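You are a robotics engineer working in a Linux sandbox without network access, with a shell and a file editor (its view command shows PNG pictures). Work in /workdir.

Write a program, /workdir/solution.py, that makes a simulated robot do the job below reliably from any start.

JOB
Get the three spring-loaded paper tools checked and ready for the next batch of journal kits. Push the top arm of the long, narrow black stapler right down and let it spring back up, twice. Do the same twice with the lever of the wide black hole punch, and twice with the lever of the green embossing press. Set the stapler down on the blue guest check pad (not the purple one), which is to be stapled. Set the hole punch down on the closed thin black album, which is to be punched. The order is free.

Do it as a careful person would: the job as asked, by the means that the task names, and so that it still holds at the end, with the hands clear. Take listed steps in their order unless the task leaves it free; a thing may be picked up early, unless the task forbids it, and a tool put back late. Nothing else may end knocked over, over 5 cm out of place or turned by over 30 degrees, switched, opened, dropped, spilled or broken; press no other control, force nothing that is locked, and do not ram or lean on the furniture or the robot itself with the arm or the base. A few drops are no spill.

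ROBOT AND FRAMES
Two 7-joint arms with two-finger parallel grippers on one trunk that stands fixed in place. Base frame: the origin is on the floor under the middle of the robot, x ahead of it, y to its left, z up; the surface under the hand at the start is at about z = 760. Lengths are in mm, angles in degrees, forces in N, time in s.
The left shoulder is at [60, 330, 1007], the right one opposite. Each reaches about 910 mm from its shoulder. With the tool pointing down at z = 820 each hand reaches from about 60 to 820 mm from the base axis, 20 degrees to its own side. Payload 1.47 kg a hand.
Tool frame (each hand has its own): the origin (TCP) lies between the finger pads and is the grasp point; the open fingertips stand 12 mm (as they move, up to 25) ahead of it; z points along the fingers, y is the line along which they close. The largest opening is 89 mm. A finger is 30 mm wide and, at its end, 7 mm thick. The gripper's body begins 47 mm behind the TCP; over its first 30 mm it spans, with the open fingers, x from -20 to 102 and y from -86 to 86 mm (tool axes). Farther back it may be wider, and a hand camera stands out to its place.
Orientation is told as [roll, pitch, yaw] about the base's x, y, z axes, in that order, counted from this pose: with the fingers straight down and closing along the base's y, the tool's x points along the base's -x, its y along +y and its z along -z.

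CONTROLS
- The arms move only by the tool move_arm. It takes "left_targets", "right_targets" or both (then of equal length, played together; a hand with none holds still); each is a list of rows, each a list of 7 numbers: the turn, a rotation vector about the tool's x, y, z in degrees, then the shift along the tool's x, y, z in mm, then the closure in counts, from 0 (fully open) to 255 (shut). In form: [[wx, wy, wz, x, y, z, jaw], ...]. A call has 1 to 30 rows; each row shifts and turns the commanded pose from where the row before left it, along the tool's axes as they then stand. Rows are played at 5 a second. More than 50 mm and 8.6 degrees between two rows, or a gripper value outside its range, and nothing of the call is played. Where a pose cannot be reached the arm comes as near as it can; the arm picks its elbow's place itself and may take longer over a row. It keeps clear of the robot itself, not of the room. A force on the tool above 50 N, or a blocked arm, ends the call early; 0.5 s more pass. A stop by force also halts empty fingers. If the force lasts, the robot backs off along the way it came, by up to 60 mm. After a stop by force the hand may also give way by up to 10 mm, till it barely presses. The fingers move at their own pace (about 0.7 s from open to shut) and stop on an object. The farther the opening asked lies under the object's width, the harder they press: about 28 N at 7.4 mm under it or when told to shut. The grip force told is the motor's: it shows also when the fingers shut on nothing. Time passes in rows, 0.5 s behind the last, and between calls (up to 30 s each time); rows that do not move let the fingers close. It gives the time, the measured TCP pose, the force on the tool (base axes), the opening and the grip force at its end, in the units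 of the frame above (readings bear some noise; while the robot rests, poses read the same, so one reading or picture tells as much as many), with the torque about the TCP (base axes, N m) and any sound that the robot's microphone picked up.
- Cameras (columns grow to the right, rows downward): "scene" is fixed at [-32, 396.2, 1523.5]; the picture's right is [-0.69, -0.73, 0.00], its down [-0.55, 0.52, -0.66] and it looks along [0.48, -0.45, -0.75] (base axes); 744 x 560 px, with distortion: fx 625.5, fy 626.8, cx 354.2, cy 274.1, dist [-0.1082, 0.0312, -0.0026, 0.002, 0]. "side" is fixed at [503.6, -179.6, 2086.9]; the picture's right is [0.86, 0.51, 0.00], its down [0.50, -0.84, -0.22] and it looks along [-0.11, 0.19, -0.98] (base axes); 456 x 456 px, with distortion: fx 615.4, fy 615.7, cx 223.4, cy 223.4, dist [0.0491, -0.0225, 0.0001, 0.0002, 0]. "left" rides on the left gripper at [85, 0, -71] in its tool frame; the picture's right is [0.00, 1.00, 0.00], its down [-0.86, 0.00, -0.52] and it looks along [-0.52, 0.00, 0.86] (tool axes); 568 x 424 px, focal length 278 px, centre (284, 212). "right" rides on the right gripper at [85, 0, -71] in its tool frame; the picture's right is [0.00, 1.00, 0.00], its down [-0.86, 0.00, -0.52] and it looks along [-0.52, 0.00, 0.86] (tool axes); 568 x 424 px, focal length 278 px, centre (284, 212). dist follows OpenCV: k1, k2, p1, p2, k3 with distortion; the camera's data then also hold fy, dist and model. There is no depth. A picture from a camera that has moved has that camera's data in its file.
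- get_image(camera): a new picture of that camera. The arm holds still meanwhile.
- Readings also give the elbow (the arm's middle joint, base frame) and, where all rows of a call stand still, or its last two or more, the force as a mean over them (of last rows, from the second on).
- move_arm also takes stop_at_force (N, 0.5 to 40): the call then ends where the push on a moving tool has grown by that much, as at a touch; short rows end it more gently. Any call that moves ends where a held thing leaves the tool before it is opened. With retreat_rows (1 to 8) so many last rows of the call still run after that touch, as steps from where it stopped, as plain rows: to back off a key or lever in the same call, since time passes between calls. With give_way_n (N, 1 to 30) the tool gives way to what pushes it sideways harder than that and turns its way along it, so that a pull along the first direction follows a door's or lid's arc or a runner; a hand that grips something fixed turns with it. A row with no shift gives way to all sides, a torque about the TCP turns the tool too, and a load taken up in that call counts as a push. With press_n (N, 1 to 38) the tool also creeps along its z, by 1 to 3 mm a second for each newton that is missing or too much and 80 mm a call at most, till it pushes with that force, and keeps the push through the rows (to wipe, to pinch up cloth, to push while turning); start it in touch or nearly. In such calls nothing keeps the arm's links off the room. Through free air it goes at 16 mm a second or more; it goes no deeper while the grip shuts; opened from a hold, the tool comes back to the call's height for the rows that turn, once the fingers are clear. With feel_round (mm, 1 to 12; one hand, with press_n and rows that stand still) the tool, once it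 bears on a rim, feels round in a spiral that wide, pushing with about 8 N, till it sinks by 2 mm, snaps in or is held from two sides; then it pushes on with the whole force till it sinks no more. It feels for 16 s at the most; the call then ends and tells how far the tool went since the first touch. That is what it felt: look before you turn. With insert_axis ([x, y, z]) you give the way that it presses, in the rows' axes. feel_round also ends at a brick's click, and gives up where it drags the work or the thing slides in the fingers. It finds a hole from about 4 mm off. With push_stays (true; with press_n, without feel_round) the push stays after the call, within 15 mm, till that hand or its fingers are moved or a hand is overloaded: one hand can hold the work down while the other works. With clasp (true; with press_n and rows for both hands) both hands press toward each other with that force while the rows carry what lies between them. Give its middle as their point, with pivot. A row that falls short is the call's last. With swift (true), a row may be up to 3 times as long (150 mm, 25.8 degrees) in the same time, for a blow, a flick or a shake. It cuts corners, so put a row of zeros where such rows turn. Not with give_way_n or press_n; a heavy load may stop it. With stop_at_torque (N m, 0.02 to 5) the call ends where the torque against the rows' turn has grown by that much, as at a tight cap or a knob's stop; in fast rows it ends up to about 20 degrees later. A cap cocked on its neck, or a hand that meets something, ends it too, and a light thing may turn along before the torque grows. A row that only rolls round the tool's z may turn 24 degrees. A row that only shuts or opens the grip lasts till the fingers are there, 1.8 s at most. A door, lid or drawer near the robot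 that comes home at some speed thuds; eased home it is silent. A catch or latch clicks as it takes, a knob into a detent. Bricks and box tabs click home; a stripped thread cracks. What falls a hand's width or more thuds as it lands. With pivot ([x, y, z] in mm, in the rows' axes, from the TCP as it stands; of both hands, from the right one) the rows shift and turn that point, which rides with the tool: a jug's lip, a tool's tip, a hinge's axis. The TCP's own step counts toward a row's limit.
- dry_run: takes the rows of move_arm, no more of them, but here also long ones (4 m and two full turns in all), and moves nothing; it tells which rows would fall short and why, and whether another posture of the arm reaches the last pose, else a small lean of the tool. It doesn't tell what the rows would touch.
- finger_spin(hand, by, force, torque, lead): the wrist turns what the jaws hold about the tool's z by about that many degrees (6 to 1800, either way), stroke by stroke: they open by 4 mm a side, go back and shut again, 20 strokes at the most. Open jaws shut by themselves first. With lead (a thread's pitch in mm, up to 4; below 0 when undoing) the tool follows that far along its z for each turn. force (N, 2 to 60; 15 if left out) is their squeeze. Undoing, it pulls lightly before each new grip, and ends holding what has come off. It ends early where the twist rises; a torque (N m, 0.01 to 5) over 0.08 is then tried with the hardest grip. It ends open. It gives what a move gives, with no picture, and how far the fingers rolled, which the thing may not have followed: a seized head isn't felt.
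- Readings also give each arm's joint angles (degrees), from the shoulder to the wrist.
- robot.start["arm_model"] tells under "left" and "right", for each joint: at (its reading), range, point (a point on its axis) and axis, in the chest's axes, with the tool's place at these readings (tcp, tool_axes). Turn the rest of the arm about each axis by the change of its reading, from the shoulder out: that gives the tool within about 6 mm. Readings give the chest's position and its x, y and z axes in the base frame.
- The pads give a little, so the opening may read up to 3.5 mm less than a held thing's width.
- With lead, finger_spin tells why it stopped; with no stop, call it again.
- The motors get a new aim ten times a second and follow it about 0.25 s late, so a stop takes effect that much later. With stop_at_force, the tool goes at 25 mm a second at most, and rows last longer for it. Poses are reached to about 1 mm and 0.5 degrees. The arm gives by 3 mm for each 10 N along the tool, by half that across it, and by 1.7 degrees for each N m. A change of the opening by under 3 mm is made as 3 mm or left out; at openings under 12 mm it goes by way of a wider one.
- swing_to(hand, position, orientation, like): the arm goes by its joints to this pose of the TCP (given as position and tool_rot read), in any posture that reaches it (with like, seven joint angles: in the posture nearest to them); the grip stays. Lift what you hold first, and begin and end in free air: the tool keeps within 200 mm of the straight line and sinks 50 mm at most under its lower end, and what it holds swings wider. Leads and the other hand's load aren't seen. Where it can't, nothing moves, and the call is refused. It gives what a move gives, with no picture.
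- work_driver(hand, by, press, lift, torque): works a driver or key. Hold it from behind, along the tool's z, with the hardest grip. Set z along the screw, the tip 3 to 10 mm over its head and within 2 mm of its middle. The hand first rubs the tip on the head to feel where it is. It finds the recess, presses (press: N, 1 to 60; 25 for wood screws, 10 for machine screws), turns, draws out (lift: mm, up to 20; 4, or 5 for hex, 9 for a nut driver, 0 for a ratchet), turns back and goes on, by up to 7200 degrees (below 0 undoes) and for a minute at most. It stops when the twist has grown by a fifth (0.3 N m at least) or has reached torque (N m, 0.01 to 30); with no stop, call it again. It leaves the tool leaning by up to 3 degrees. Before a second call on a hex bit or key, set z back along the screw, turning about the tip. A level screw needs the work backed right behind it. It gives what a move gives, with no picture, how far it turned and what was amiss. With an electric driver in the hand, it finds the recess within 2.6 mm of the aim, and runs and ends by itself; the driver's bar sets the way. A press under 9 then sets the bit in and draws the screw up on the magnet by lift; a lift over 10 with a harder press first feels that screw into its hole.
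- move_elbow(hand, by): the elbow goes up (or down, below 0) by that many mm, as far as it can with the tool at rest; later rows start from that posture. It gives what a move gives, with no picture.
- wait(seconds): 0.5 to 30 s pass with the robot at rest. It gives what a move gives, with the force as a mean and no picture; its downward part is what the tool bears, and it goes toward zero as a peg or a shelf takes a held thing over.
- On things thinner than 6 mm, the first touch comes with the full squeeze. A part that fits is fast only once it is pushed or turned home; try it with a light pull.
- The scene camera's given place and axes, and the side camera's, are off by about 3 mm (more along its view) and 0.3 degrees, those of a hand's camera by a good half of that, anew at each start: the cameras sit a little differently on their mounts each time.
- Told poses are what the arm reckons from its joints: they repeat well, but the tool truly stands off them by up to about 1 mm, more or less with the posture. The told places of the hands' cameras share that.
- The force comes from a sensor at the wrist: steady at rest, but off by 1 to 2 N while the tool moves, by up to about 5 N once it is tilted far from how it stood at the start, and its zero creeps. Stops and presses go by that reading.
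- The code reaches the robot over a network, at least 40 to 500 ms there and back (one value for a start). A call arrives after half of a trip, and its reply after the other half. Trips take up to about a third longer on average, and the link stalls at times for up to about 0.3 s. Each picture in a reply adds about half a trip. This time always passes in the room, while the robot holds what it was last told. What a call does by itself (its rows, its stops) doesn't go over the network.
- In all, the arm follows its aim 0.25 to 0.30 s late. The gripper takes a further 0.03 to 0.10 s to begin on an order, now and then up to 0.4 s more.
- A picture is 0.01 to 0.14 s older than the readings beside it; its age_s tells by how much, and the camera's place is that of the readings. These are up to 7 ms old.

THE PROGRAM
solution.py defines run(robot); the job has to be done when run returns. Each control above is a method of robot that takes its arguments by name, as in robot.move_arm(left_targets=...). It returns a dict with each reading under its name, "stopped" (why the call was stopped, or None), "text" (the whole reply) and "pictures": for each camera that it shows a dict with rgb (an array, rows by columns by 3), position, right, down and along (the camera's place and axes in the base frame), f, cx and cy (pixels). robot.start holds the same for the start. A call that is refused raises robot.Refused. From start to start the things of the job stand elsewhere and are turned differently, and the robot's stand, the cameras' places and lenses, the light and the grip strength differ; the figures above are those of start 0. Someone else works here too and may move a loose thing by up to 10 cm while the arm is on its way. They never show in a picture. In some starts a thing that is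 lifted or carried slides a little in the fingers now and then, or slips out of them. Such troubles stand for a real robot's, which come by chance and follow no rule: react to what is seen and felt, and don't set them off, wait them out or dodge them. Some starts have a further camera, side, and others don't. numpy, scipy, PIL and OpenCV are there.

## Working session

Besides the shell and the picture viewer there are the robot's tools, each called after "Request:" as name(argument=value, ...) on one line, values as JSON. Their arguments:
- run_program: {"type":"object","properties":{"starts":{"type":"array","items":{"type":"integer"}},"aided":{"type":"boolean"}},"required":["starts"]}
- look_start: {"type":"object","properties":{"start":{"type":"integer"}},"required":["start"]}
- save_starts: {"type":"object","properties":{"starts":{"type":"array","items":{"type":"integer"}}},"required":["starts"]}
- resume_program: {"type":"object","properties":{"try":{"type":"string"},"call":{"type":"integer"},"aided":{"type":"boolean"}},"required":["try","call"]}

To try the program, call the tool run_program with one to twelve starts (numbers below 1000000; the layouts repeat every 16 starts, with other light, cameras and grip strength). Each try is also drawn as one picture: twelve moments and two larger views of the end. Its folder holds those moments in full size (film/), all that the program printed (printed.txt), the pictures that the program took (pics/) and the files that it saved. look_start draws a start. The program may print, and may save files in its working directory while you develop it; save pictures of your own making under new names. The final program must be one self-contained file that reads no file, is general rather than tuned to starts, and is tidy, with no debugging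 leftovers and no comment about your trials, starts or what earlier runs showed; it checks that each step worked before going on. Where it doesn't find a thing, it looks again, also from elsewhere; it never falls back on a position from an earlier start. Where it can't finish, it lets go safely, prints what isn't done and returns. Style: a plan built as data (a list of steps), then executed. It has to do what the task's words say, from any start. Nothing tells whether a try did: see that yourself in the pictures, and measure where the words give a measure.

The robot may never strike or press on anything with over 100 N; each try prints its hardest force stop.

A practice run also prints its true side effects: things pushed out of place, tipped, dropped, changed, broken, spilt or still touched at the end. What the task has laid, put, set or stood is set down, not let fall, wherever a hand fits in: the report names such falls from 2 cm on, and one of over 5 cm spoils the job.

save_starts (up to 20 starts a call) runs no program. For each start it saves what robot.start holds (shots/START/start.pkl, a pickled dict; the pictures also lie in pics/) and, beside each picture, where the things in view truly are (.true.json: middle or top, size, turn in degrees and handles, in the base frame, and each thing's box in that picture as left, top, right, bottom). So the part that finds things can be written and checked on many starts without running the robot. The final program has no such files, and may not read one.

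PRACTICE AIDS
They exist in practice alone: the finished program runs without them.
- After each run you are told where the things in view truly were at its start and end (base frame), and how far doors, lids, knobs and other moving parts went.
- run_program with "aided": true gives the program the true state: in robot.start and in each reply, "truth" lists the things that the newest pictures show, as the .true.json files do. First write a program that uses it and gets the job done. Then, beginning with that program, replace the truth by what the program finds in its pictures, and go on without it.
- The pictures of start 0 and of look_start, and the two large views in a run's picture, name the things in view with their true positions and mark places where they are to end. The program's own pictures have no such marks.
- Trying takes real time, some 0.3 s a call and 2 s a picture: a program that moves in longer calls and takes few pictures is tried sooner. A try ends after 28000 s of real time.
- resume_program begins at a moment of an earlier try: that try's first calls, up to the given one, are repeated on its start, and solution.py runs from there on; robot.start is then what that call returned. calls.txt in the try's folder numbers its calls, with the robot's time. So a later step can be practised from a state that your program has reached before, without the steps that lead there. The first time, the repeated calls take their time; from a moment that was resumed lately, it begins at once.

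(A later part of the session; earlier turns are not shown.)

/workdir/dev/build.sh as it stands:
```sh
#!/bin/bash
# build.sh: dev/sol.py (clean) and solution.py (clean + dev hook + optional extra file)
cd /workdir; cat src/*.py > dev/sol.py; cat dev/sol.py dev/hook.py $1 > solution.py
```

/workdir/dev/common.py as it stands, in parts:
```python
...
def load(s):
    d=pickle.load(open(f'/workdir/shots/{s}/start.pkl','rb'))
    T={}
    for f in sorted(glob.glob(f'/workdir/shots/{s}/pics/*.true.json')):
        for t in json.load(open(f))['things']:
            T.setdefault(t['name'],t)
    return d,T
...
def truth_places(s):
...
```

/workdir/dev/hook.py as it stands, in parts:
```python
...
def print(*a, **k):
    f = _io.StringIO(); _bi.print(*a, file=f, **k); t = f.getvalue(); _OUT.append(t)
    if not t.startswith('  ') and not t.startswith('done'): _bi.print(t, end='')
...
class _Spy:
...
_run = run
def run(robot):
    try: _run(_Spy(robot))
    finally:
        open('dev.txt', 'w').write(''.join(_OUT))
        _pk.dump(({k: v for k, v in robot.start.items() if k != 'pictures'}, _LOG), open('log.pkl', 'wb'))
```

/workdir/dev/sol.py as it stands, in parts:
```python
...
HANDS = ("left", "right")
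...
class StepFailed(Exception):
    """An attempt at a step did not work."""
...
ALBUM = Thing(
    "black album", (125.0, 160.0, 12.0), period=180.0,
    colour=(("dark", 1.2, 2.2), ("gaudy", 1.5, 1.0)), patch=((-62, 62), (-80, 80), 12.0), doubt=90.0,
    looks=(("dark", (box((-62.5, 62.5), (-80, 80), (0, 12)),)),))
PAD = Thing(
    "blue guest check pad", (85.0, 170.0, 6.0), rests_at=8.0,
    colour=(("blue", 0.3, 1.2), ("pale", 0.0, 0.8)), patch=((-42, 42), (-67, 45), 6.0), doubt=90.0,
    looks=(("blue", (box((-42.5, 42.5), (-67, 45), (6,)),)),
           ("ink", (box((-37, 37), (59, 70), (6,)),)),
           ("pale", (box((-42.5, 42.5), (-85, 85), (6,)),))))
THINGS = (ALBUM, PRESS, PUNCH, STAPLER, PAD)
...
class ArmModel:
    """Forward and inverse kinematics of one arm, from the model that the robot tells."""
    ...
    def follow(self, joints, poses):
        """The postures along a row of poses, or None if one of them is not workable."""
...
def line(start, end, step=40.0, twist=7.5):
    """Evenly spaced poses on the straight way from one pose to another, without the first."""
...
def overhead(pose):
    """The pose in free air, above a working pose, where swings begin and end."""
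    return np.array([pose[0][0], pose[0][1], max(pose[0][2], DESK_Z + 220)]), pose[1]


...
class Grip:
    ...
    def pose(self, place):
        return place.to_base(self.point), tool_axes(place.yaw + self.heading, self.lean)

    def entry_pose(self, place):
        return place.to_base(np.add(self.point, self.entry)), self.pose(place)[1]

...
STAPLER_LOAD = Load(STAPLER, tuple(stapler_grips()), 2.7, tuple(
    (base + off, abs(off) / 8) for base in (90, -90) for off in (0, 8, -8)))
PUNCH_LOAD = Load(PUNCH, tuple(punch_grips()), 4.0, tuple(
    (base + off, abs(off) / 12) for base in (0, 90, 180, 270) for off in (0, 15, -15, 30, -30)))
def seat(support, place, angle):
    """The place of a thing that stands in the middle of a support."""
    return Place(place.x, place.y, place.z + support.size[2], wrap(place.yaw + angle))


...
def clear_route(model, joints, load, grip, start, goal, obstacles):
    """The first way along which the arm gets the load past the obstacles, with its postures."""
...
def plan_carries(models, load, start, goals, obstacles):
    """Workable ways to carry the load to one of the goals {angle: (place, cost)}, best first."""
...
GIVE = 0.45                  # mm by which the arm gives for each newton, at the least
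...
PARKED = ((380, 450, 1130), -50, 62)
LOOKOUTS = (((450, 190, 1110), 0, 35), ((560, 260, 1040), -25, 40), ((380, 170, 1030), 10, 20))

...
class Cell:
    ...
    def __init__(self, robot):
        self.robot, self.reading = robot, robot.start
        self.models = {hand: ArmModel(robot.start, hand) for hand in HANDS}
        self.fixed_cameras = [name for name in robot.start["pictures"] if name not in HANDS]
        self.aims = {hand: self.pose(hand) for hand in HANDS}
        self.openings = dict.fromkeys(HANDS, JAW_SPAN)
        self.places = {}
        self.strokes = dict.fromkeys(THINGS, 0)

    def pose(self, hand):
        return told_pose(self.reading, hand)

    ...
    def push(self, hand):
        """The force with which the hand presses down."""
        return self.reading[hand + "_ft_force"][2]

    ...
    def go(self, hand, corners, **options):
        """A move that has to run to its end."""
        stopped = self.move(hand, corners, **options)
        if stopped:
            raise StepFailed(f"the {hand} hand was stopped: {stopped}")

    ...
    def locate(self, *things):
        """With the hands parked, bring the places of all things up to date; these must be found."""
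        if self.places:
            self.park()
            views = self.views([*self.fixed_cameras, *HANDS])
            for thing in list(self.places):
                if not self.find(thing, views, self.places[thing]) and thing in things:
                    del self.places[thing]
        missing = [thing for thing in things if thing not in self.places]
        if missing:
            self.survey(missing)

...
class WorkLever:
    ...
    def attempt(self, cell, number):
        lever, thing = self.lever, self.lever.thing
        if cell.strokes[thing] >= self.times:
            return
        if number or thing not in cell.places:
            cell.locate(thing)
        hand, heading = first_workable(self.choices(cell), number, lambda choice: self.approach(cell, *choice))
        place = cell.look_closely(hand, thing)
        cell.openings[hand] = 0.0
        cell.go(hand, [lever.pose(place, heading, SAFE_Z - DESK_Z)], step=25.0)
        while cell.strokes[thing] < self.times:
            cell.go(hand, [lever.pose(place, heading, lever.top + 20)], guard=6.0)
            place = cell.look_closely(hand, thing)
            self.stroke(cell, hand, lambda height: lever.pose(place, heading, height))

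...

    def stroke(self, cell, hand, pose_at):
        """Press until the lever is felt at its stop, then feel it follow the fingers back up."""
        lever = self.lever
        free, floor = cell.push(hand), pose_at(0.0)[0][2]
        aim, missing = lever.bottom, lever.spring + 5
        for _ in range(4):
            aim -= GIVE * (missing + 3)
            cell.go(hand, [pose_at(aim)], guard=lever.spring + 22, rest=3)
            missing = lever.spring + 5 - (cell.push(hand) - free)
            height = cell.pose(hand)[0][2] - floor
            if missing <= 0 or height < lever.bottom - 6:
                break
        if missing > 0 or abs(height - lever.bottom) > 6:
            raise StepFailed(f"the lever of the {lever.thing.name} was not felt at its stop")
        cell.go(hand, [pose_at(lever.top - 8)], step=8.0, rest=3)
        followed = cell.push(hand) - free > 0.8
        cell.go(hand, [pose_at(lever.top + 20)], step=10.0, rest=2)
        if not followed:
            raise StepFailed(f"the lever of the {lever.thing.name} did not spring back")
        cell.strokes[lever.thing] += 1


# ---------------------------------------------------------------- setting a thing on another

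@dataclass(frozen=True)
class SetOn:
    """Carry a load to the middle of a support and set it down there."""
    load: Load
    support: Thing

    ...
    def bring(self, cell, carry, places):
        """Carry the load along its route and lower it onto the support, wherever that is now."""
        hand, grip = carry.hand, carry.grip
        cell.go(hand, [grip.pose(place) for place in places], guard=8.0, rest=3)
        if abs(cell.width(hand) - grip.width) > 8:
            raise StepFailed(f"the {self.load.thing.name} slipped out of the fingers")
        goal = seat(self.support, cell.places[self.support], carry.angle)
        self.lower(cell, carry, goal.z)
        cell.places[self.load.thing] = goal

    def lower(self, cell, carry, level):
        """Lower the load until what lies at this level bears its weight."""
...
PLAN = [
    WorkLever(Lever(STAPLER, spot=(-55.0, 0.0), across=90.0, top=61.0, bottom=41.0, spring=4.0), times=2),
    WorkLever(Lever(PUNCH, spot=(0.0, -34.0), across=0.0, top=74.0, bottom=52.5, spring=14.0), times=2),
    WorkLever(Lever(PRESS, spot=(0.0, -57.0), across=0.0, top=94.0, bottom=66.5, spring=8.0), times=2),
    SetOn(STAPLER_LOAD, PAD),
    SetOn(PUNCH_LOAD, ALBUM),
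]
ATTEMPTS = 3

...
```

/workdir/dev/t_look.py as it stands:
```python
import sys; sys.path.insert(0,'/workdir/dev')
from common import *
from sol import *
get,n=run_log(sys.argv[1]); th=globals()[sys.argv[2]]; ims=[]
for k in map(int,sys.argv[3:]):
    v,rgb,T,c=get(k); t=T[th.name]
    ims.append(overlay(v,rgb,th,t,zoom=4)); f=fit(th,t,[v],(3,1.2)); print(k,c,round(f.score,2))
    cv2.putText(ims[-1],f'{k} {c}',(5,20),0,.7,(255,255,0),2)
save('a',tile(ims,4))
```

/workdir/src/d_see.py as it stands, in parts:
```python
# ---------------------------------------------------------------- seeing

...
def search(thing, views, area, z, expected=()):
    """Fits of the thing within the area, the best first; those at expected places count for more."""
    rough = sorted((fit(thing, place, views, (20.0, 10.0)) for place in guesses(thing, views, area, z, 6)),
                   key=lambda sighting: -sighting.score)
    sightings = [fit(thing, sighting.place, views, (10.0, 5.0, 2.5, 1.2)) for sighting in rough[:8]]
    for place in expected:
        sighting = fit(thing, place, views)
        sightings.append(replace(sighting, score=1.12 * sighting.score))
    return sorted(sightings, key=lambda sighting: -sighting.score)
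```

View /workdir/view/a.png

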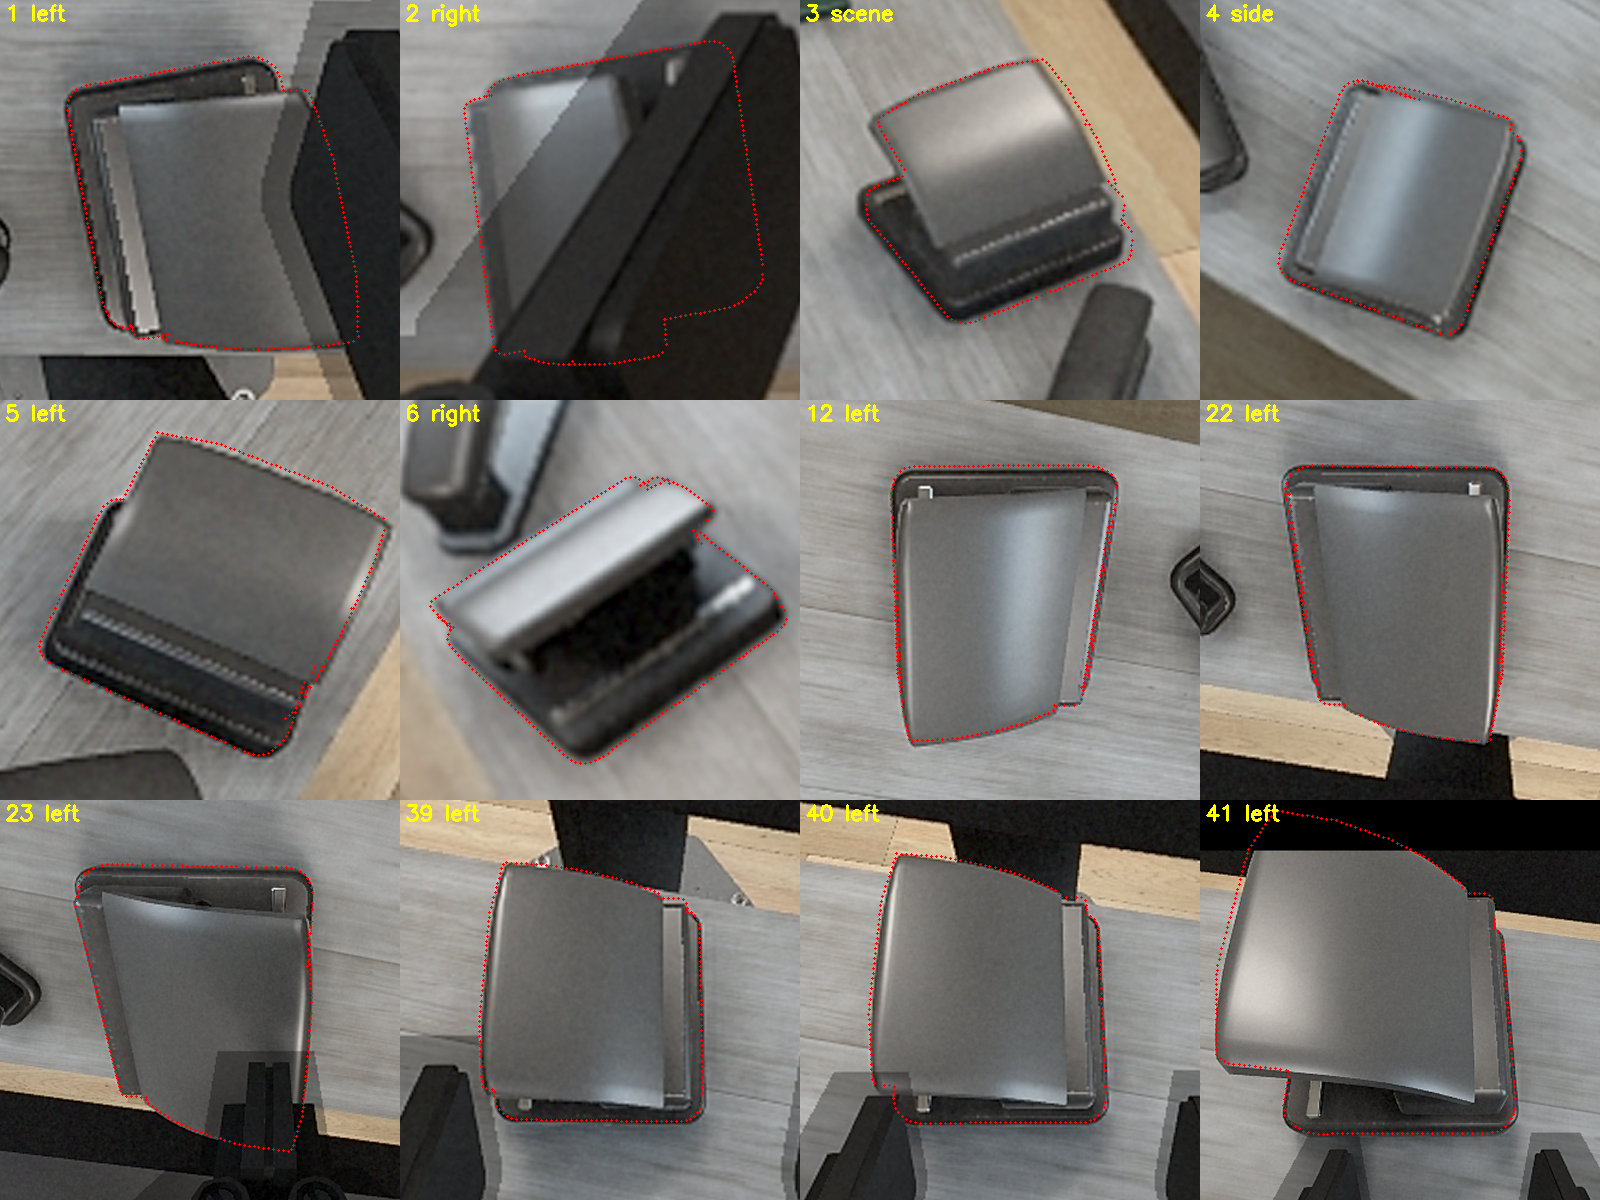

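```bash
cd /workdir; cat > dev/sub.py <<'E'
def sub(p,a,b):
    p='/workdir/'+p; s=open(p).read(); assert s.count(a)==1,(p,s.count(a),a); open(p,'w').write(s.replace(a,b))
def between(p,a,b,new):
    p='/workdir/'+p; s=open(p).read(); i=s.index(a); j=s.index(b,i) if b else len(s); open(p,'w').write(s[:i]+new+s[j:])
E
cd dev; python3 - <<'E'
from sub import *
g='src/g_steps.py'; f='src/f_cell.py'
sub(f,"LOOKOUTS = (((450, 190, 1110), 0, 35), ((560, 260, 1040), -25, 40), ((380, 170, 1030), 10, 20))","LOOKOUTS = (((345, 190, 1140), 0, 38), ((560, 260, 1040), -25, 40), ((380, 170, 1030), 10, 20))")
sub('src/d_see.py',"score=1.12 * sighting.score","score=1.3 * sighting.score")
between(g,"    def stroke(self","# ------------",'''    def stroke(self, cell, hand, pose_at):
        """Ease the lever down until it is felt at its stop, then let it up."""
        lever = self.lever
        free, floor = cell.push(hand), pose_at(0.0)[0][2]
        aim, missing = lever.bottom, lever.spring + 5
        way = [pose_at(aim + 5 - GIVE * lever.spring)]
        for _ in range(4):
            aim -= GIVE * (missing + 3)
            way = way + line(way[-1], pose_at(aim), step=1.8)
            cell.go(hand, way, guard=lever.spring + 22, rest=3)
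            missing = lever.spring + 5 - (cell.push(hand) - free)
            height, way = cell.pose(hand)[0][2] - floor, way[-1:]
            if missing <= 0 or height < lever.bottom - 6:
                break
        if missing > 0 or abs(height - lever.bottom) > 6:
            raise StepFailed(f"the lever of the {lever.thing.name} was not felt at its stop")
        if not any(self.feels_raised(cell, hand, pose_at) for _ in range(2)):
            raise StepFailed(f"the lever of the {lever.thing.name} did not spring back")
        cell.strokes[lever.thing] += 1

    def feels_raised(self, cell, hand, pose_at):
        """Whether the lever presses against the fingers near its top; ends clear of it."""
        cell.go(hand, [pose_at(self.lever.top - 8)], step=6.0, rest=4)
        touching = cell.push(hand)
        cell.go(hand, [pose_at(self.lever.top + 20)], step=8.0, rest=4)
        return touching - cell.push(hand) > 0.5


''')
sub(g,'''        while cell.strokes[thing] < self.times:
            cell.go(hand, [lever.pose(place, heading, lever.top + 20)], guard=6.0)
''','''        cell.go(hand, [lever.pose(place, heading, lever.top + 20)], guard=6.0, rest=3)
        while cell.strokes[thing] < self.times:
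''')
E
./build.sh; cat > t_ord.py <<'E'
import sys,time; sys.path.insert(0,'/workdir/dev')
from common import *
from sol import *
def best(models,K,L,sup):
    goals={a:(seat(sup,K[sup],a),c) for a,c in L.turns}
    obs={t:p for t,p in K.items() if t not in (L.thing,PAD,ALBUM)}
    cs=plan_carries(models,L,K[L.thing],goals,obs)
    if not cs: return 'NONE'
    c=cs[0]; m=models[c.hand]
    j=m.follow(c.posture,line(overhead(c.grip.entry_pose(K[L.thing])),c.grip.pose(K[L.thing])))[-1]
    pl,tr=clear_route(m,j,L,c.grip,K[L.thing],goals[c.angle][0],obs)
    K[L.thing]=goals[c.angle][0]
    return f'{c.hand[0]}{c.grip.lean:3d} c{c.cost:.1f} z{pl[0].z-760 if pl else -1:3.0f}'
if __name__=='__main__':
  for s in map(int,sys.argv[1:]):
    d,_=load(s); T=truth_places(s); models={h:ArmModel(d,h) for h in HANDS}
    K={th:T[th.name] for th in THINGS}; a=best(models,K,STAPLER_LOAD,PAD); b=best(models,K,PUNCH_LOAD,ALBUM)
    K={th:T[th.name] for th in THINGS}; c=best(models,K,PUNCH_LOAD,ALBUM); e=best(models,K,STAPLER_LOAD,PAD)
    print(f'{s:2d} st-first: S {a} | P {b}   pu-first: P {c} | S {e}',flush=True)
E
(OMP_NUM_THREADS=1 python3 t_ord.py 0 1 2 3 4 5 6 7 > /tmp/a.txt &  OMP_NUM_THREADS=1 python3 t_ord.py 8 9 10 11 12 13 14 15 > /tmp/b.txt; wait); cat /tmp/a.txt /tmp/b.txt
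```

```text
 0 st-first: S l 25 c0.1 z 34 | P l 64 c1.9 z 32   pu-first: P l 64 c1.9 z 32 | S l 25 c0.1 z 34
 1 st-first: S l 52 c1.3 z 34 | P r 57 c1.0 z 32   pu-first: P r 57 c1.0 z 32 | S l 52 c1.3 z 34
 2 st-first: S l 25 c0.1 z 34 | P l 50 c4.9 z120   pu-first: P l 64 c1.9 z 32 | S l 25 c0.1 z 34
 3 st-first: S l 40 c0.7 z 34 | P r 57 c1.1 z 32   pu-first: P r 57 c1.1 z 32 | S l 40 c0.7 z 34
 4 st-first: S l 25 c0.1 z 34 | P l 57 c1.5 z 32   pu-first: P l 57 c1.5 z 32 | S l 25 c0.1 z 34
 5 st-first: S r 25 c0.6 z 34 | P r 64 c1.0 z 32   pu-first: P r 64 c1.0 z 32 | S r 25 c0.6 z 34
 6 st-first: S l 25 c0.1 z 34 | P l 64 c1.0 z 32   pu-first: P l 64 c1.0 z 32 | S l 25 c0.1 z 34
 7 st-first: S l 25 c0.1 z 34 | P r 50 c1.8 z 32   pu-first: P r 50 c1.8 z 32 | S l 25 c0.1 z 34
 8 st-first: S l 25 c0.2 z 34 | P l 57 c1.2 z 32   pu-first: P l 57 c1.2 z 32 | S l 25 c0.2 z 34
 9 st-first: S l 25 c0.1 z 34 | P l 57 c1.1 z 32   pu-first: P l 64 c0.9 z 32 | S l 25 c0.1 z 34
10 st-first: S l 25 c0.1 z 34 | P r 57 c1.0 z 32   pu-first: P r 57 c1.0 z 32 | S l 25 c0.1 z 34
11 st-first: S l  0 c0.5 z 34 | P l 50 c3.5 z 32   pu-first: P l 64 c1.2 z 32 | S l  0 c0.5 z 34
12 st-first: S l 25 c0.1 z 34 | P l 64 c0.8 z 32   pu-first: P l 64 c0.8 z 32 | S l 25 c0.1 z 34
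13 st-first: S l 25 c0.2 z 34 | P l 64 c0.8 z 32   pu-first: P l 64 c0.8 z 32 | S l 25 c0.2 z 34
14 st-first: S l 25 c0.2 z 34 | P l 50 c3.4 z 32   pu-first: P l 50 c2.7 z 32 | S l 25 c0.2 z 34
15 st-first: S l  0 c0.3 z 34 | P l 50 c2.1 z 32   pu-first: P l 64 c1.6 z 32 | S l  0 c0.3 z 34
```

```bash
cd /workdir/dev; python3 - <<'E'
from sub import *
g='src/g_steps.py'; f='src/f_cell.py'
sub(g,"""    SetOn(STAPLER_LOAD, PAD),
    SetOn(PUNCH_LOAD, ALBUM),
""","""    SetOn(PUNCH_LOAD, ALBUM),
    SetOn(STAPLER_LOAD, PAD),
""")
sub(f,"            for thing in list(self.places):\n","            for thing in [thing for thing in self.places if thing not in self.stacked]:\n")
sub(f,"        self.places = {}\n","        self.places, self.stacked = {}, set()\n")
sub(g,"        cell.places[self.load.thing] = goal\n","        cell.places[self.load.thing] = goal\n        cell.stacked |= {self.load.thing, self.support}\n")
sub('dev/hook.py',"    try: _run(_Spy(robot))\n","""    try:
        spy = _Spy(robot); _run(spy)
        for c in robot.start['pictures']: spy.get_image(camera=c)
""")
E
./build.sh; cd ..; python3 -c "import solution"
```

```text
(no output)
```

Request:
run_program(starts=[19,20,21,22,24,25,27,30], aided=true)

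```text
start 19: the program ran to its end; ended at 228 s after 115 calls; force stops 0; side effects: none; picture: runs/009_start19/film.png
truly, at the start (base frame, mm): stapler arm middle [621.0, 62.0, 801.0], turned to -0.0 degrees (shut 0.0, open 9.0); hole punch lever middle [475.0, -71.0, 818.0], turned to -0.0 degrees (shut 0.0, open 16.0); embossing press lever middle [568.0, -230.0, 808.0], turned to -13.0 degrees (shut -13.0, open 0.0); stapler middle [622.0, 61.0, 776.0], turned 132.0 degrees; guest check pad middle [830.0, 53.0, 771.0], turned -126.0 degrees; hole punch middle [472.0, -81.0, 779.0], turned 165.0 degrees; black album middle [879.0, -123.0, 766.0], turned 79.0 degrees; embossing press middle [585.0, -230.0, 781.0], turned -90.0 degrees
truly, at the end (base frame, mm): stapler arm middle [825.0, 50.0, 815.0], turned to -0.0 degrees (shut 0.0, open 9.0); hole punch lever middle [883.0, -112.0, 830.0], turned to -0.0 degrees (shut 0.0, open 16.0); embossing press lever middle [568.0, -230.0, 808.0], turned to -13.0 degrees (shut -13.0, open 0.0); stapler middle [827.0, 50.0, 789.0], turned 144.0 degrees; guest check pad middle [830.0, 53.0, 770.0], turned -126.0 degrees; hole punch middle [881.0, -122.0, 791.0], turned 167.0 degrees; black album middle [881.0, -123.0, 766.0], turned 79.0 degrees
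truly, parts that move: stapler arm turns from 0 (shut) to 9 (open) degrees: -0 at the start, -0 to 9 on the way, -0 at the end; hole punch lever turns from 0 (shut) to 16 (open) degrees: -0 at the start, -0 to 16 on the way, -0 at the end; embossing press lever turns from -13 (shut) to 0 (open) degrees: -13 at the start, -13 to 0 on the way, -13 at the end; top check of the blue pad turns from 0 (shut) to 170 (open) degrees: -0 at the start, -0 to -0 on the way, -0 at the end; top check of the purple pad turns from 0 (shut) to 170 (open) degrees: -0 at the start, -0 to -0 on the way, -0 at the end; black album cover turns from 0 (shut) to 178 (open) degrees: -0 at the start, -0 to -0 on the way, -0 at the end

start 20: the program ran to its end; ended at 222 s after 109 calls; force stops 0; side effects: none; picture: runs/009_start20/film.png
truly, at the start (base frame, mm): stapler arm middle [325.0, 113.0, 801.0], turned to -0.0 degrees (shut 0.0, open 9.0); hole punch lever middle [397.0, -59.0, 818.0], turned to -0.0 degrees (shut 0.0, open 16.0); embossing press lever middle [418.0, -230.0, 808.0], turned to -13.0 degrees (shut -13.0, open 0.0); stapler middle [324.0, 112.0, 776.0], turned 35.0 degrees; guest check pad middle [680.0, 53.0, 771.0], turned -126.0 degrees; hole punch middle [400.0, -69.0, 779.0], turned -166.0 degrees; black album middle [626.0, -84.0, 766.0], turned 88.0 degrees; embossing press middle [435.0, -230.0, 781.0], turned -90.0 degrees; black album cover middle [626.0, -81.0, 771.0], turned to -0.0 degrees (shut 0.0, open 178.0); kraft backing card middle [625.0, -285.0, 760.0], turned -92.0 degrees
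truly, at the end (base frame, mm): stapler arm middle [684.0, 56.0, 815.0], turned to -0.0 degrees (shut 0.0, open 9.0); hole punch lever middle [632.0, -70.0, 830.0], turned to -0.0 degrees (shut 0.0, open 16.0); embossing press lever middle [418.0, -230.0, 808.0], turned to -13.0 degrees (shut -13.0, open 0.0); stapler middle [685.0, 56.0, 790.0], turned 145.0 degrees; guest check pad middle [680.0, 53.0, 770.0], turned -126.0 degrees; hole punch middle [632.0, -81.0, 791.0], turned 179.0 degrees; black album middle [626.0, -84.0, 766.0], turned 88.0 degrees; embossing press middle [435.0, -230.0, 781.0], turned -90.0 degrees; framed journal card middle [625.0, -430.0, 760.0], turned -2.0 degrees
truly, parts that move: stapler arm turns from 0 (shut) to 9 (open) degrees: -0 at the start, -0 to 9 on the way, -0 at the end; hole punch lever turns from 0 (shut) to 16 (open) degrees: -0 at the start, -0 to 16 on the way, -0 at the end; embossing press lever turns from -13 (shut) to 0 (open) degrees: -13 at the start, -13 to 0 on the way, -13 at the end; black album cover turns from 0 (shut) to 178 (open) degrees: -0 at the start, -0 to -0 on the way, -0 at the end; top check of the blue pad turns from 0 (shut) to 170 (open) degrees: -0 at the start, -0 to -0 on the way, -0 at the end; top check of the purple pad turns from 0 (shut) to 170 (open) degrees: -0 at the start, -0 to -0 on the way, -0 at the end

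start 21: the program ran to its end; ended at 276 s after 112 calls; force stops 0; side effects: none; picture: runs/009_start21/film.png
truly, at the start (base frame, mm): stapler arm middle [340.0, 270.0, 801.0], turned to -0.0 degrees (shut 0.0, open 9.0); hole punch lever middle [426.0, -19.0, 818.0], turned to -0.0 degrees (shut 0.0, open 16.0); embossing press lever middle [417.0, -330.0, 808.0], turned to -13.0 degrees (shut -13.0, open 0.0); stapler middle [339.0, 269.0, 776.0], turned 28.0 degrees; guest check pad middle [680.0, -47.0, 771.0], turned -126.0 degrees; hole punch middle [422.0, -28.0, 779.0], turned 155.0 degrees; black album middle [637.0, -216.0, 766.0], turned 87.0 degrees; embossing press middle [435.0, -330.0, 781.0], turned -90.0 degrees; black album cover middle [637.0, -213.0, 771.0], turned to -0.0 degrees (shut 0.0, open 178.0); top check of the blue pad middle [675.0, -44.0, 774.0], turned to -0.0 degrees (shut 0.0, open 170.0); top check of the purple pad middle [683.0, -43.0, 767.0], turned to -0.0 degrees (shut 0.0, open 170.0); guest check pad middle [688.0, -45.0, 764.0], turned -115.0 degrees; kraft backing card middle [625.0, -385.0, 760.0], turned -92.0 degrees
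truly, at the end (base frame, mm): stapler arm middle [676.0, -50.0, 815.0], turned to -0.0 degrees (shut 0.0, open 9.0); hole punch lever middle [649.0, -218.0, 830.0], turned to -0.0 degrees (shut 0.0, open 16.0); embossing press lever middle [418.0, -330.0, 808.0], turned to -13.0 degrees (shut -13.0, open 0.0); stapler middle [675.0, -49.0, 790.0], turned -37.0 degrees; guest check pad middle [680.0, -47.0, 770.0], turned -126.0 degrees; hole punch middle [639.0, -218.0, 791.0], turned 90.0 degrees; black album middle [637.0, -216.0, 766.0], turned 87.0 degrees; embossing press middle [435.0, -330.0, 781.0], turned -90.0 degrees; kraft backing card middle [625.0, -385.0, 760.0], turned -92.0 degrees
truly, parts that move: stapler arm turns from 0 (shut) to 9 (open) degrees: -0 at the start, -0 to 9 on the way, -0 at the end; hole punch lever turns from 0 (shut) to 16 (open) degrees: -0 at the start, -0 to 16 on the way, -0 at the end; embossing press lever turns from -13 (shut) to 0 (open) degrees: -13 at the start, -13 to 0 on the way, -13 at the end; black album cover turns from 0 (shut) to 178 (open) degrees: -0 at the start, -0 to -0 on the way, -0 at the end; top check of the blue pad turns from 0 (shut) to 170 (open) degrees: -0 at the start, -0 to -0 on the way, -0 at the end; top check of the purple pad turns from 0 (shut) to 170 (open) degrees: -0 at the start, -0 to -0 on the way, -0 at the end

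start 22: the program ran to its end; ended at 163 s after 87 calls; force stops 0; side effects: none; picture: runs/009_start22/film.png
truly, at the start (base frame, mm): stapler arm middle [500.0, 189.0, 801.0], turned to -0.0 degrees (shut 0.0, open 9.0); hole punch lever middle [383.0, 29.0, 818.0], turned to -0.0 degrees (shut 0.0, open 16.0); embossing press lever middle [467.0, -330.0, 808.0], turned to -13.0 degrees (shut -13.0, open 0.0); stapler middle [500.0, 188.0, 776.0], turned 94.0 degrees; guest check pad middle [730.0, -47.0, 771.0], turned -126.0 degrees; hole punch middle [374.0, 33.0, 779.0], turned 66.0 degrees; black album middle [676.0, -184.0, 766.0], turned 88.0 degrees; embossing press middle [485.0, -330.0, 781.0], turned -90.0 degrees
truly, at the end (base frame, mm): stapler arm middle [728.0, -46.0, 815.0], turned to -0.0 degrees (shut 0.0, open 9.0); hole punch lever middle [383.0, 29.0, 818.0], turned to -0.0 degrees (shut 0.0, open 16.0); embossing press lever middle [468.0, -330.0, 808.0], turned to -13.0 degrees (shut -13.0, open 0.0); stapler middle [727.0, -45.0, 790.0], turned -35.0 degrees; guest check pad middle [730.0, -47.0, 770.0], turned -126.0 degrees; hole punch middle [374.0, 33.0, 779.0], turned 66.0 degrees; black album middle [676.0, -184.0, 766.0], turned 88.0 degrees; embossing press middle [485.0, -330.0, 781.0], turned -90.0 degrees
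truly, parts that move: stapler arm turns from 0 (shut) to 9 (open) degrees: -0 at the start, -0 to 9 on the way, -0 at the end; hole punch lever turns from 0 (shut) to 16 (open) degrees: -0 at the start, -0 to -0 on the way, -0 at the end; embossing press lever turns from -13 (shut) to 0 (open) degrees: -13 at the start, -13 to 0 on the way, -13 at the end; top check of the blue pad turns from 0 (shut) to 170 (open) degrees: -0 at the start, -0 to -0 on the way, -0 at the end; top check of the purple pad turns from 0 (shut) to 170 (open) degrees: -0 at the start, -0 to -0 on the way, -0 at the end; black album cover turns from 0 (shut) to 178 (open) degrees: -0 at the start, -0 to -0 on the way, -0 at the end
work the lever of the hole punch 2 times: no hand gets there
work the lever of the hole punch 2 times: no hand gets there
work the lever of the hole punch 2 times: no hand gets there
set the hole punch on the black album: no hand gets there
set the hole punch on the black album: no hand gets there
set the hole punch on the black album: no hand gets there
NOT DONE: work the lever of the hole punch 2 times (no hand gets there)
NOT DONE: set the hole punch on the black album (no hand gets there)

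start 24: the program ran to its end; ended at 264 s after 117 calls; force stops 0; side effects: none; picture: runs/009_start24/film.png
truly, at the start (base frame, mm): stapler arm middle [569.0, 338.0, 801.0], turned to -0.0 degrees (shut 0.0, open 9.0); hole punch lever middle [437.0, 127.0, 818.0], turned to -0.0 degrees (shut 0.0, open 16.0); embossing press lever middle [518.0, -230.0, 808.0], turned to -13.0 degrees (shut -13.0, open 0.0); stapler middle [570.0, 337.0, 776.0], turned 151.0 degrees; guest check pad middle [780.0, 53.0, 771.0], turned -126.0 degrees; hole punch middle [439.0, 117.0, 779.0], turned -166.0 degrees; black album middle [726.0, -84.0, 766.0], turned 88.0 degrees; embossing press middle [535.0, -230.0, 781.0], turned -90.0 degrees
truly, at the end (base frame, mm): stapler arm middle [779.0, 55.0, 815.0], turned to -0.0 degrees (shut 0.0, open 9.0); hole punch lever middle [729.0, -67.0, 830.0], turned to -0.0 degrees (shut 0.0, open 16.0); embossing press lever middle [518.0, -230.0, 808.0], turned to -13.0 degrees (shut -13.0, open 0.0); stapler middle [780.0, 55.0, 790.0], turned 146.0 degrees; guest check pad middle [780.0, 53.0, 770.0], turned -126.0 degrees; hole punch middle [727.0, -77.0, 791.0], turned 173.0 degrees; black album middle [727.0, -83.0, 766.0], turned 88.0 degrees
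truly, parts that move: stapler arm turns from 0 (shut) to 9 (open) degrees: -0 at the start, -0 to 9 on the way, -0 at the end; hole punch lever turns from 0 (shut) to 16 (open) degrees: -0 at the start, -0 to 16 on the way, -0 at the end; embossing press lever turns from -13 (shut) to 0 (open) degrees: -13 at the start, -13 to 0 on the way, -13 at the end; top check of the blue pad turns from 0 (shut) to 170 (open) degrees: -0 at the start, -0 to -0 on the way, -0 at the end; top check of the purple pad turns from 0 (shut) to 170 (open) degrees: -0 at the start, -0 to -0 on the way, -0 at the end; black album cover turns from 0 (shut) to 178 (open) degrees: -0 at the start, -0 to -0 on the way, -0 at the end
work the lever of the stapler 2 times: the stapler is not where it was seen

start 25: the program ran to its end; ended at 157 s after 90 calls; force stops 0; side effects: none; picture: runs/009_start25/film.png
truly, at the start (base frame, mm): stapler arm middle [569.0, 428.0, 801.0], turned to -0.0 degrees (shut 0.0, open 9.0); hole punch lever middle [451.0, 116.0, 818.0], turned to -0.0 degrees (shut 0.0, open 16.0); embossing press lever middle [518.0, -180.0, 808.0], turned to -13.0 degrees (shut -13.0, open 0.0); stapler middle [569.0, 427.0, 776.0], turned 76.0 degrees; guest check pad middle [780.0, 103.0, 771.0], turned -126.0 degrees; hole punch middle [446.0, 125.0, 779.0], turned 28.0 degrees; black album middle [726.0, -34.0, 766.0], turned 88.0 degrees; embossing press middle [535.0, -180.0, 781.0], turned -90.0 degrees; black album cover middle [726.0, -31.0, 771.0], turned to -0.0 degrees (shut 0.0, open 178.0); kraft backing card middle [725.0, -235.0, 760.0], turned -92.0 degrees
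truly, at the end (base frame, mm): stapler arm middle [777.0, 107.0, 815.0], turned to -0.0 degrees (shut 0.0, open 9.0); hole punch lever middle [451.0, 116.0, 818.0], turned to -0.0 degrees (shut 0.0, open 16.0); embossing press lever middle [518.0, -180.0, 808.0], turned to -13.0 degrees (shut -13.0, open 0.0); stapler middle [779.0, 106.0, 790.0], turned 144.0 degrees; guest check pad middle [780.0, 103.0, 770.0], turned -126.0 degrees; hole punch middle [446.0, 125.0, 779.0], turned 28.0 degrees; black album middle [726.0, -34.0, 766.0], turned 88.0 degrees
truly, parts that move: stapler arm turns from 0 (shut) to 9 (open) degrees: -0 at the start, -0 to 9 on the way, -0 at the end; hole punch lever turns from 0 (shut) to 16 (open) degrees: -0 at the start, -0 to -0 on the way, -0 at the end; embossing press lever turns from -13 (shut) to 0 (open) degrees: -13 at the start, -13 to 0 on the way, -13 at the end; black album cover turns from 0 (shut) to 178 (open) degrees: -0 at the start, -0 to -0 on the way, -0 at the end; top check of the blue pad turns from 0 (shut) to 170 (open) degrees: -0 at the start, -0 to -0 on the way, -0 at the end; top check of the purple pad turns from 0 (shut) to 170 (open) degrees: -0 at the start, -0 to -0 on the way, -0 at the end
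work the lever of the hole punch 2 times: no hand gets there
work the lever of the hole punch 2 times: no hand gets there
work the lever of the hole punch 2 times: no hand gets there
set the hole punch on the black album: no hand gets there
set the hole punch on the black album: no hand gets there
set the hole punch on the black album: no hand gets there
NOT DONE: work the lever of the hole punch 2 times (no hand gets there)
NOT DONE: set the hole punch on the black album (no hand gets there)

start 27: the program ran to its end; ended at 218 s after 106 calls; force stops 0; side effects: none; picture: runs/009_start27/film.png
truly, at the start (base frame, mm): stapler arm middle [413.0, 377.0, 801.0], turned to -0.0 degrees (shut 0.0, open 9.0); hole punch lever middle [455.0, -29.0, 818.0], turned to -0.0 degrees (shut 0.0, open 16.0); embossing press lever middle [418.0, -230.0, 808.0], turned to -13.0 degrees (shut -13.0, open 0.0); stapler middle [412.0, 378.0, 776.0], turned -35.0 degrees; guest check pad middle [680.0, 53.0, 771.0], turned -126.0 degrees; hole punch middle [465.0, -28.0, 779.0], turned -83.0 degrees; black album middle [626.0, -84.0, 766.0], turned 88.0 degrees; embossing press middle [435.0, -230.0, 781.0], turned -90.0 degrees; sleigh envelope middle [654.0, 276.0, 765.0], turned -113.0 degrees; black album cover middle [626.0, -81.0, 771.0], turned to -0.0 degrees (shut 0.0, open 178.0); teddy bear envelope middle [693.0, 268.0, 766.0], turned -113.0 degrees; top check of the blue pad middle [675.0, 56.0, 774.0], turned to -0.0 degrees (shut 0.0, open 170.0); grey receipt card middle [674.0, 363.0, 769.0], turned -92.0 degrees; top check of the purple pad middle [683.0, 57.0, 767.0], turned to -0.0 degrees (shut 0.0, open 170.0); guest check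 pad middle [688.0, 55.0, 764.0], turned -115.0 degrees
truly, at the end (base frame, mm): stapler arm middle [676.0, 50.0, 815.0], turned to -0.0 degrees (shut 0.0, open 9.0); hole punch lever middle [613.0, -84.0, 830.0], turned to -0.0 degrees (shut 0.0, open 16.0); embossing press lever middle [418.0, -230.0, 808.0], turned to -13.0 degrees (shut -13.0, open 0.0); stapler middle [675.0, 51.0, 790.0], turned -36.0 degrees; guest check pad middle [680.0, 53.0, 770.0], turned -126.0 degrees; hole punch middle [623.0, -84.0, 791.0], turned -89.0 degrees; black album middle [626.0, -84.0, 766.0], turned 88.0 degrees; embossing press middle [435.0, -230.0, 781.0], turned -90.0 degrees; framed journal card middle [625.0, -430.0, 760.0], turned -2.0 degrees
truly, parts that move: stapler arm turns from 0 (shut) to 9 (open) degrees: -0 at the start, -0 to 9 on the way, -0 at the end; hole punch lever turns from 0 (shut) to 16 (open) degrees: -0 at the start, -0 to 16 on the way, -0 at the end; embossing press lever turns from -13 (shut) to 0 (open) degrees: -13 at the start, -13 to 0 on the way, -13 at the end; black album cover turns from 0 (shut) to 178 (open) degrees: -0 at the start, -0 to -0 on the way, -0 at the end; top check of the blue pad turns from 0 (shut) to 170 (open) degrees: -0 at the start, -0 to -0 on the way, -0 at the end; top check of the purple pad turns from 0 (shut) to 170 (open) degrees: -0 at the start, -0 to -0 on the way, -0 at the end; red marbled book cover turns from 0 (shut) to 178 (open) degrees: -0 at the start, -0 to -0 on the way, -0 at the end

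start 30: the program ran to its end; ended at 275 s after 129 calls; force stops 0; side effects: none; picture: runs/009_start30/film.png
truly, at the start (base frame, mm): stapler arm middle [521.0, 447.0, 801.0], turned to -0.0 degrees (shut 0.0, open 9.0); hole punch lever middle [533.0, 287.0, 818.0], turned to -0.0 degrees (shut 0.0, open 16.0); embossing press lever middle [518.0, -130.0, 808.0], turned to -13.0 degrees (shut -13.0, open 0.0); stapler middle [520.0, 448.0, 776.0], turned -41.0 degrees; guest check pad middle [780.0, 153.0, 771.0], turned -126.0 degrees; hole punch middle [528.0, 278.0, 779.0], turned 153.0 degrees; black album middle [805.0, -30.0, 766.0], turned 108.0 degrees; embossing press middle [535.0, -130.0, 781.0], turned -90.0 degrees; sleigh envelope middle [754.0, 376.0, 765.0], turned -113.0 degrees
truly, at the end (base frame, mm): stapler arm middle [780.0, 154.0, 815.0], turned to -0.0 degrees (shut 0.0, open 9.0); hole punch lever middle [818.0, -26.0, 830.0], turned to -0.0 degrees (shut 0.0, open 16.0); embossing press lever middle [518.0, -130.0, 808.0], turned to -13.0 degrees (shut -13.0, open 0.0); stapler middle [781.0, 154.0, 790.0], turned 145.0 degrees; guest check pad middle [780.0, 153.0, 770.0], turned -126.0 degrees; hole punch middle [808.0, -29.0, 791.0], turned 104.0 degrees; black album middle [805.0, -30.0, 766.0], turned 108.0 degrees
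truly, parts that move: stapler arm turns from 0 (shut) to 9 (open) degrees: -0 at the start, -0 to 9 on the way, -0 at the end; hole punch lever turns from 0 (shut) to 16 (open) degrees: -0 at the start, -0 to 16 on the way, -0 at the end; embossing press lever turns from -13 (shut) to 0 (open) degrees: -13 at the start, -13 to 0 on the way, -13 at the end; top check of the blue pad turns from 0 (shut) to 170 (open) degrees: -0 at the start, -0 to -0 on the way, -0 at the end; top check of the purple pad turns from 0 (shut) to 170 (open) degrees: -0 at the start, -0 to -0 on the way, -0 at the end; black album cover turns from 0 (shut) to 178 (open) degrees: -0 at the start, -0 to -0 on the way, -0 at the end; red marbled book cover turns from 0 (shut) to 178 (open) degrees: -0 at the start, -0 to -0 on the way, -0 at the end
set the hole punch on the black album: the hole punch did not come up with the hand
```

```bash
cd /workdir; for s in 22 25; do echo == $s; grep "see#" runs/009_start$s/dev.txt | head -6; done; echo == 24; grep -B3 -A8 "not where" runs/009_start24/dev.txt | grep -v "move_\|swing" | cut -c1-120; echo == 30; grep -B9 -A3 "did not come" runs/009_start30/dev.txt | cut -c1-190; grep -c heard runs/009*/dev.txt; grep -h "REFUSED\|DRY" runs/009*/dev.txt | cut -c1-200
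```

```text
== 22
  see#6 black alb v6 (676,-184,760,88) 0.91/0.43 err -0.4,0.2,-0.2
  see#6 embossing v6 (485,-331,760,-90) 0.59/0.43 err 0.0,-0.6,0.2
  see#6 hole punc v6 (960,-513,760,-90) 0.62/0.61 err 586.0,-546.1,-156.5
  see#6 stapler v6 (501,188,760,94) 0.68/0.57 err 0.9,0.4,-0.5
  see#6 blue gues v6 (729,-49,768,-126) 0.76/0.55 err -1.1,-1.6,0.4
  see#7 stapler v1 (501,188,760,94) 1.05/0.52 err 0.6,0.4,-0.1
== 25
  see#6 black alb v6 (725,-32,760,88) 0.89/0.44 err -1.0,2.1,-0.2
  see#6 embossing v6 (535,-178,760,-90) 0.66/0.42 err -0.3,1.6,-0.1
  see#6 hole punc v6 (1010,-322,760,-92) 0.55/0.50 err 564.0,-447.5,-120.2
  see#6 stapler v6 (567,429,760,77) 0.59/0.49 err -2.1,1.8,1.0
  see#6 blue gues v6 (778,104,768,-126) 0.73/0.55 err -2.3,1.5,0.4
  see#7 stapler v1 (570,428,760,76) 1.13/0.53 err 0.8,1.3,0.2
== 24
  see#6 blue gues v6 (779,54,768,-125) 0.67/0.46 err -1.4,0.9,1.0
  see#7 stapler v1 (572,338,760,150) 0.75/0.72 err 1.9,0.8,-1.2
work the lever of the stapler 2 times: the stapler is not where it was seen
  see#11 black alb v4 (726,-80,760,88) 1.21/0.45 err -0.2,4.0,-0.2
  see#11 embossing v4 (535,-228,760,-90) 0.91/0.48 err -0.0,1.9,0.2
  see#11 hole punc v4 (440,119,760,-166) 0.97/0.49 err 0.6,1.9,-0.2
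  see#11 stapler v4 (571,338,760,152) 0.76/0.59 err 1.1,0.8,1.5
  see#11 blue gues v4 (779,55,768,-126) 0.93/0.50 err -1.4,2.1,0.2
  see#12 stapler v1 (572,338,760,150) 0.72/0.43 err 1.9,1.3,-0.9
== 30
   136.2 move_ l n=3 p=[438.1 301.7 910.1] F=[-0.4 -1.9  1.3] T=[0.23, 0.07, 0.22] w=61.9   
  see#21 hole punc v1 (531,276,760,153) 1.01/0.46 err 2.6,-0.8,0.1
   141.7 move_ l n=3 p=[437.5 301.2 804.9] F=[-0.4 -2.   1.4] T=[0.26, 0.09, 0.23] w=61.9    | ho [528. 277. 779.] y153 t0 f760
  see#22 hole punc v1 (531,277,760,154) 0.74/0.35 err 3.2,-0.4,1.5
   145.1 move_ l n=5 p=[466.  285.4 804.5] F=[-1.8 -1.   0.1] T=[0.18, 0.06, 0.25] w=62.4    | ho [529. 277. 779.] y153 t0 f760
   146.9 move_ l n=3 p=[466.3 285.3 805.7] F=[-0.9 -1.5  3.7] T=[-0.01, 0.11, 0.19] w=44.9    | ho [534. 275. 780.] y151 t1 f760
   148.6 move_ l n=5 p=[466.2 285.1 814. ] F=[-1.  -1.7 -1.4] T=[0.26, 0.18, 0.21] w=44.9    | ho [533. 275. 784.] y151 t5 f760
   150.1 move_ l n=3 p=[466.1 285.3 814.5] F=[-0.9 -1.2 -0.3] T=[0.2, 0.09, 0.24] w=61.9    | ho [533. 278. 783.] y148 t4 f760
   152.4 move_ l n=1 p=[431.9 301.2 814.8] F=[-0.3 -2.   1.4] T=[0.27, 0.09, 0.23] w=61.9    | ho [531. 279. 779.] y149 t0 f760
set the hole punch on the black album: the hole punch did not come up with the hand
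   154.6 move_ l n=7 p=[432.2 302.  981.6] F=[-0.7 -1.8  1.4] T=[0.21, 0.04, 0.21] w=61.9   
   159.5 swing l n=0 p=[ 379.8  449.7 1130.2] F=[-0.4 -3.1  2. ] T=[0.4, 0.11, 0.29] w=61.9 [ -42.  -28.  -13.  133.   54.   93. -110.]  
  see#26 black alb v4 (806,-28,760,109) 1.23/0.48 err 1.2,1.9,0.6
runs/009_start19/dev.txt:6
runs/009_start20/dev.txt:6
runs/009_start21/dev.txt:6
runs/009_start22/dev.txt:4
runs/009_start24/dev.txt:6
runs/009_start25/dev.txt:4
runs/009_start27/dev.txt:6
runs/009_start30/dev.txt:6
  REFUSED swing_to it found no way there; nothing moved
```

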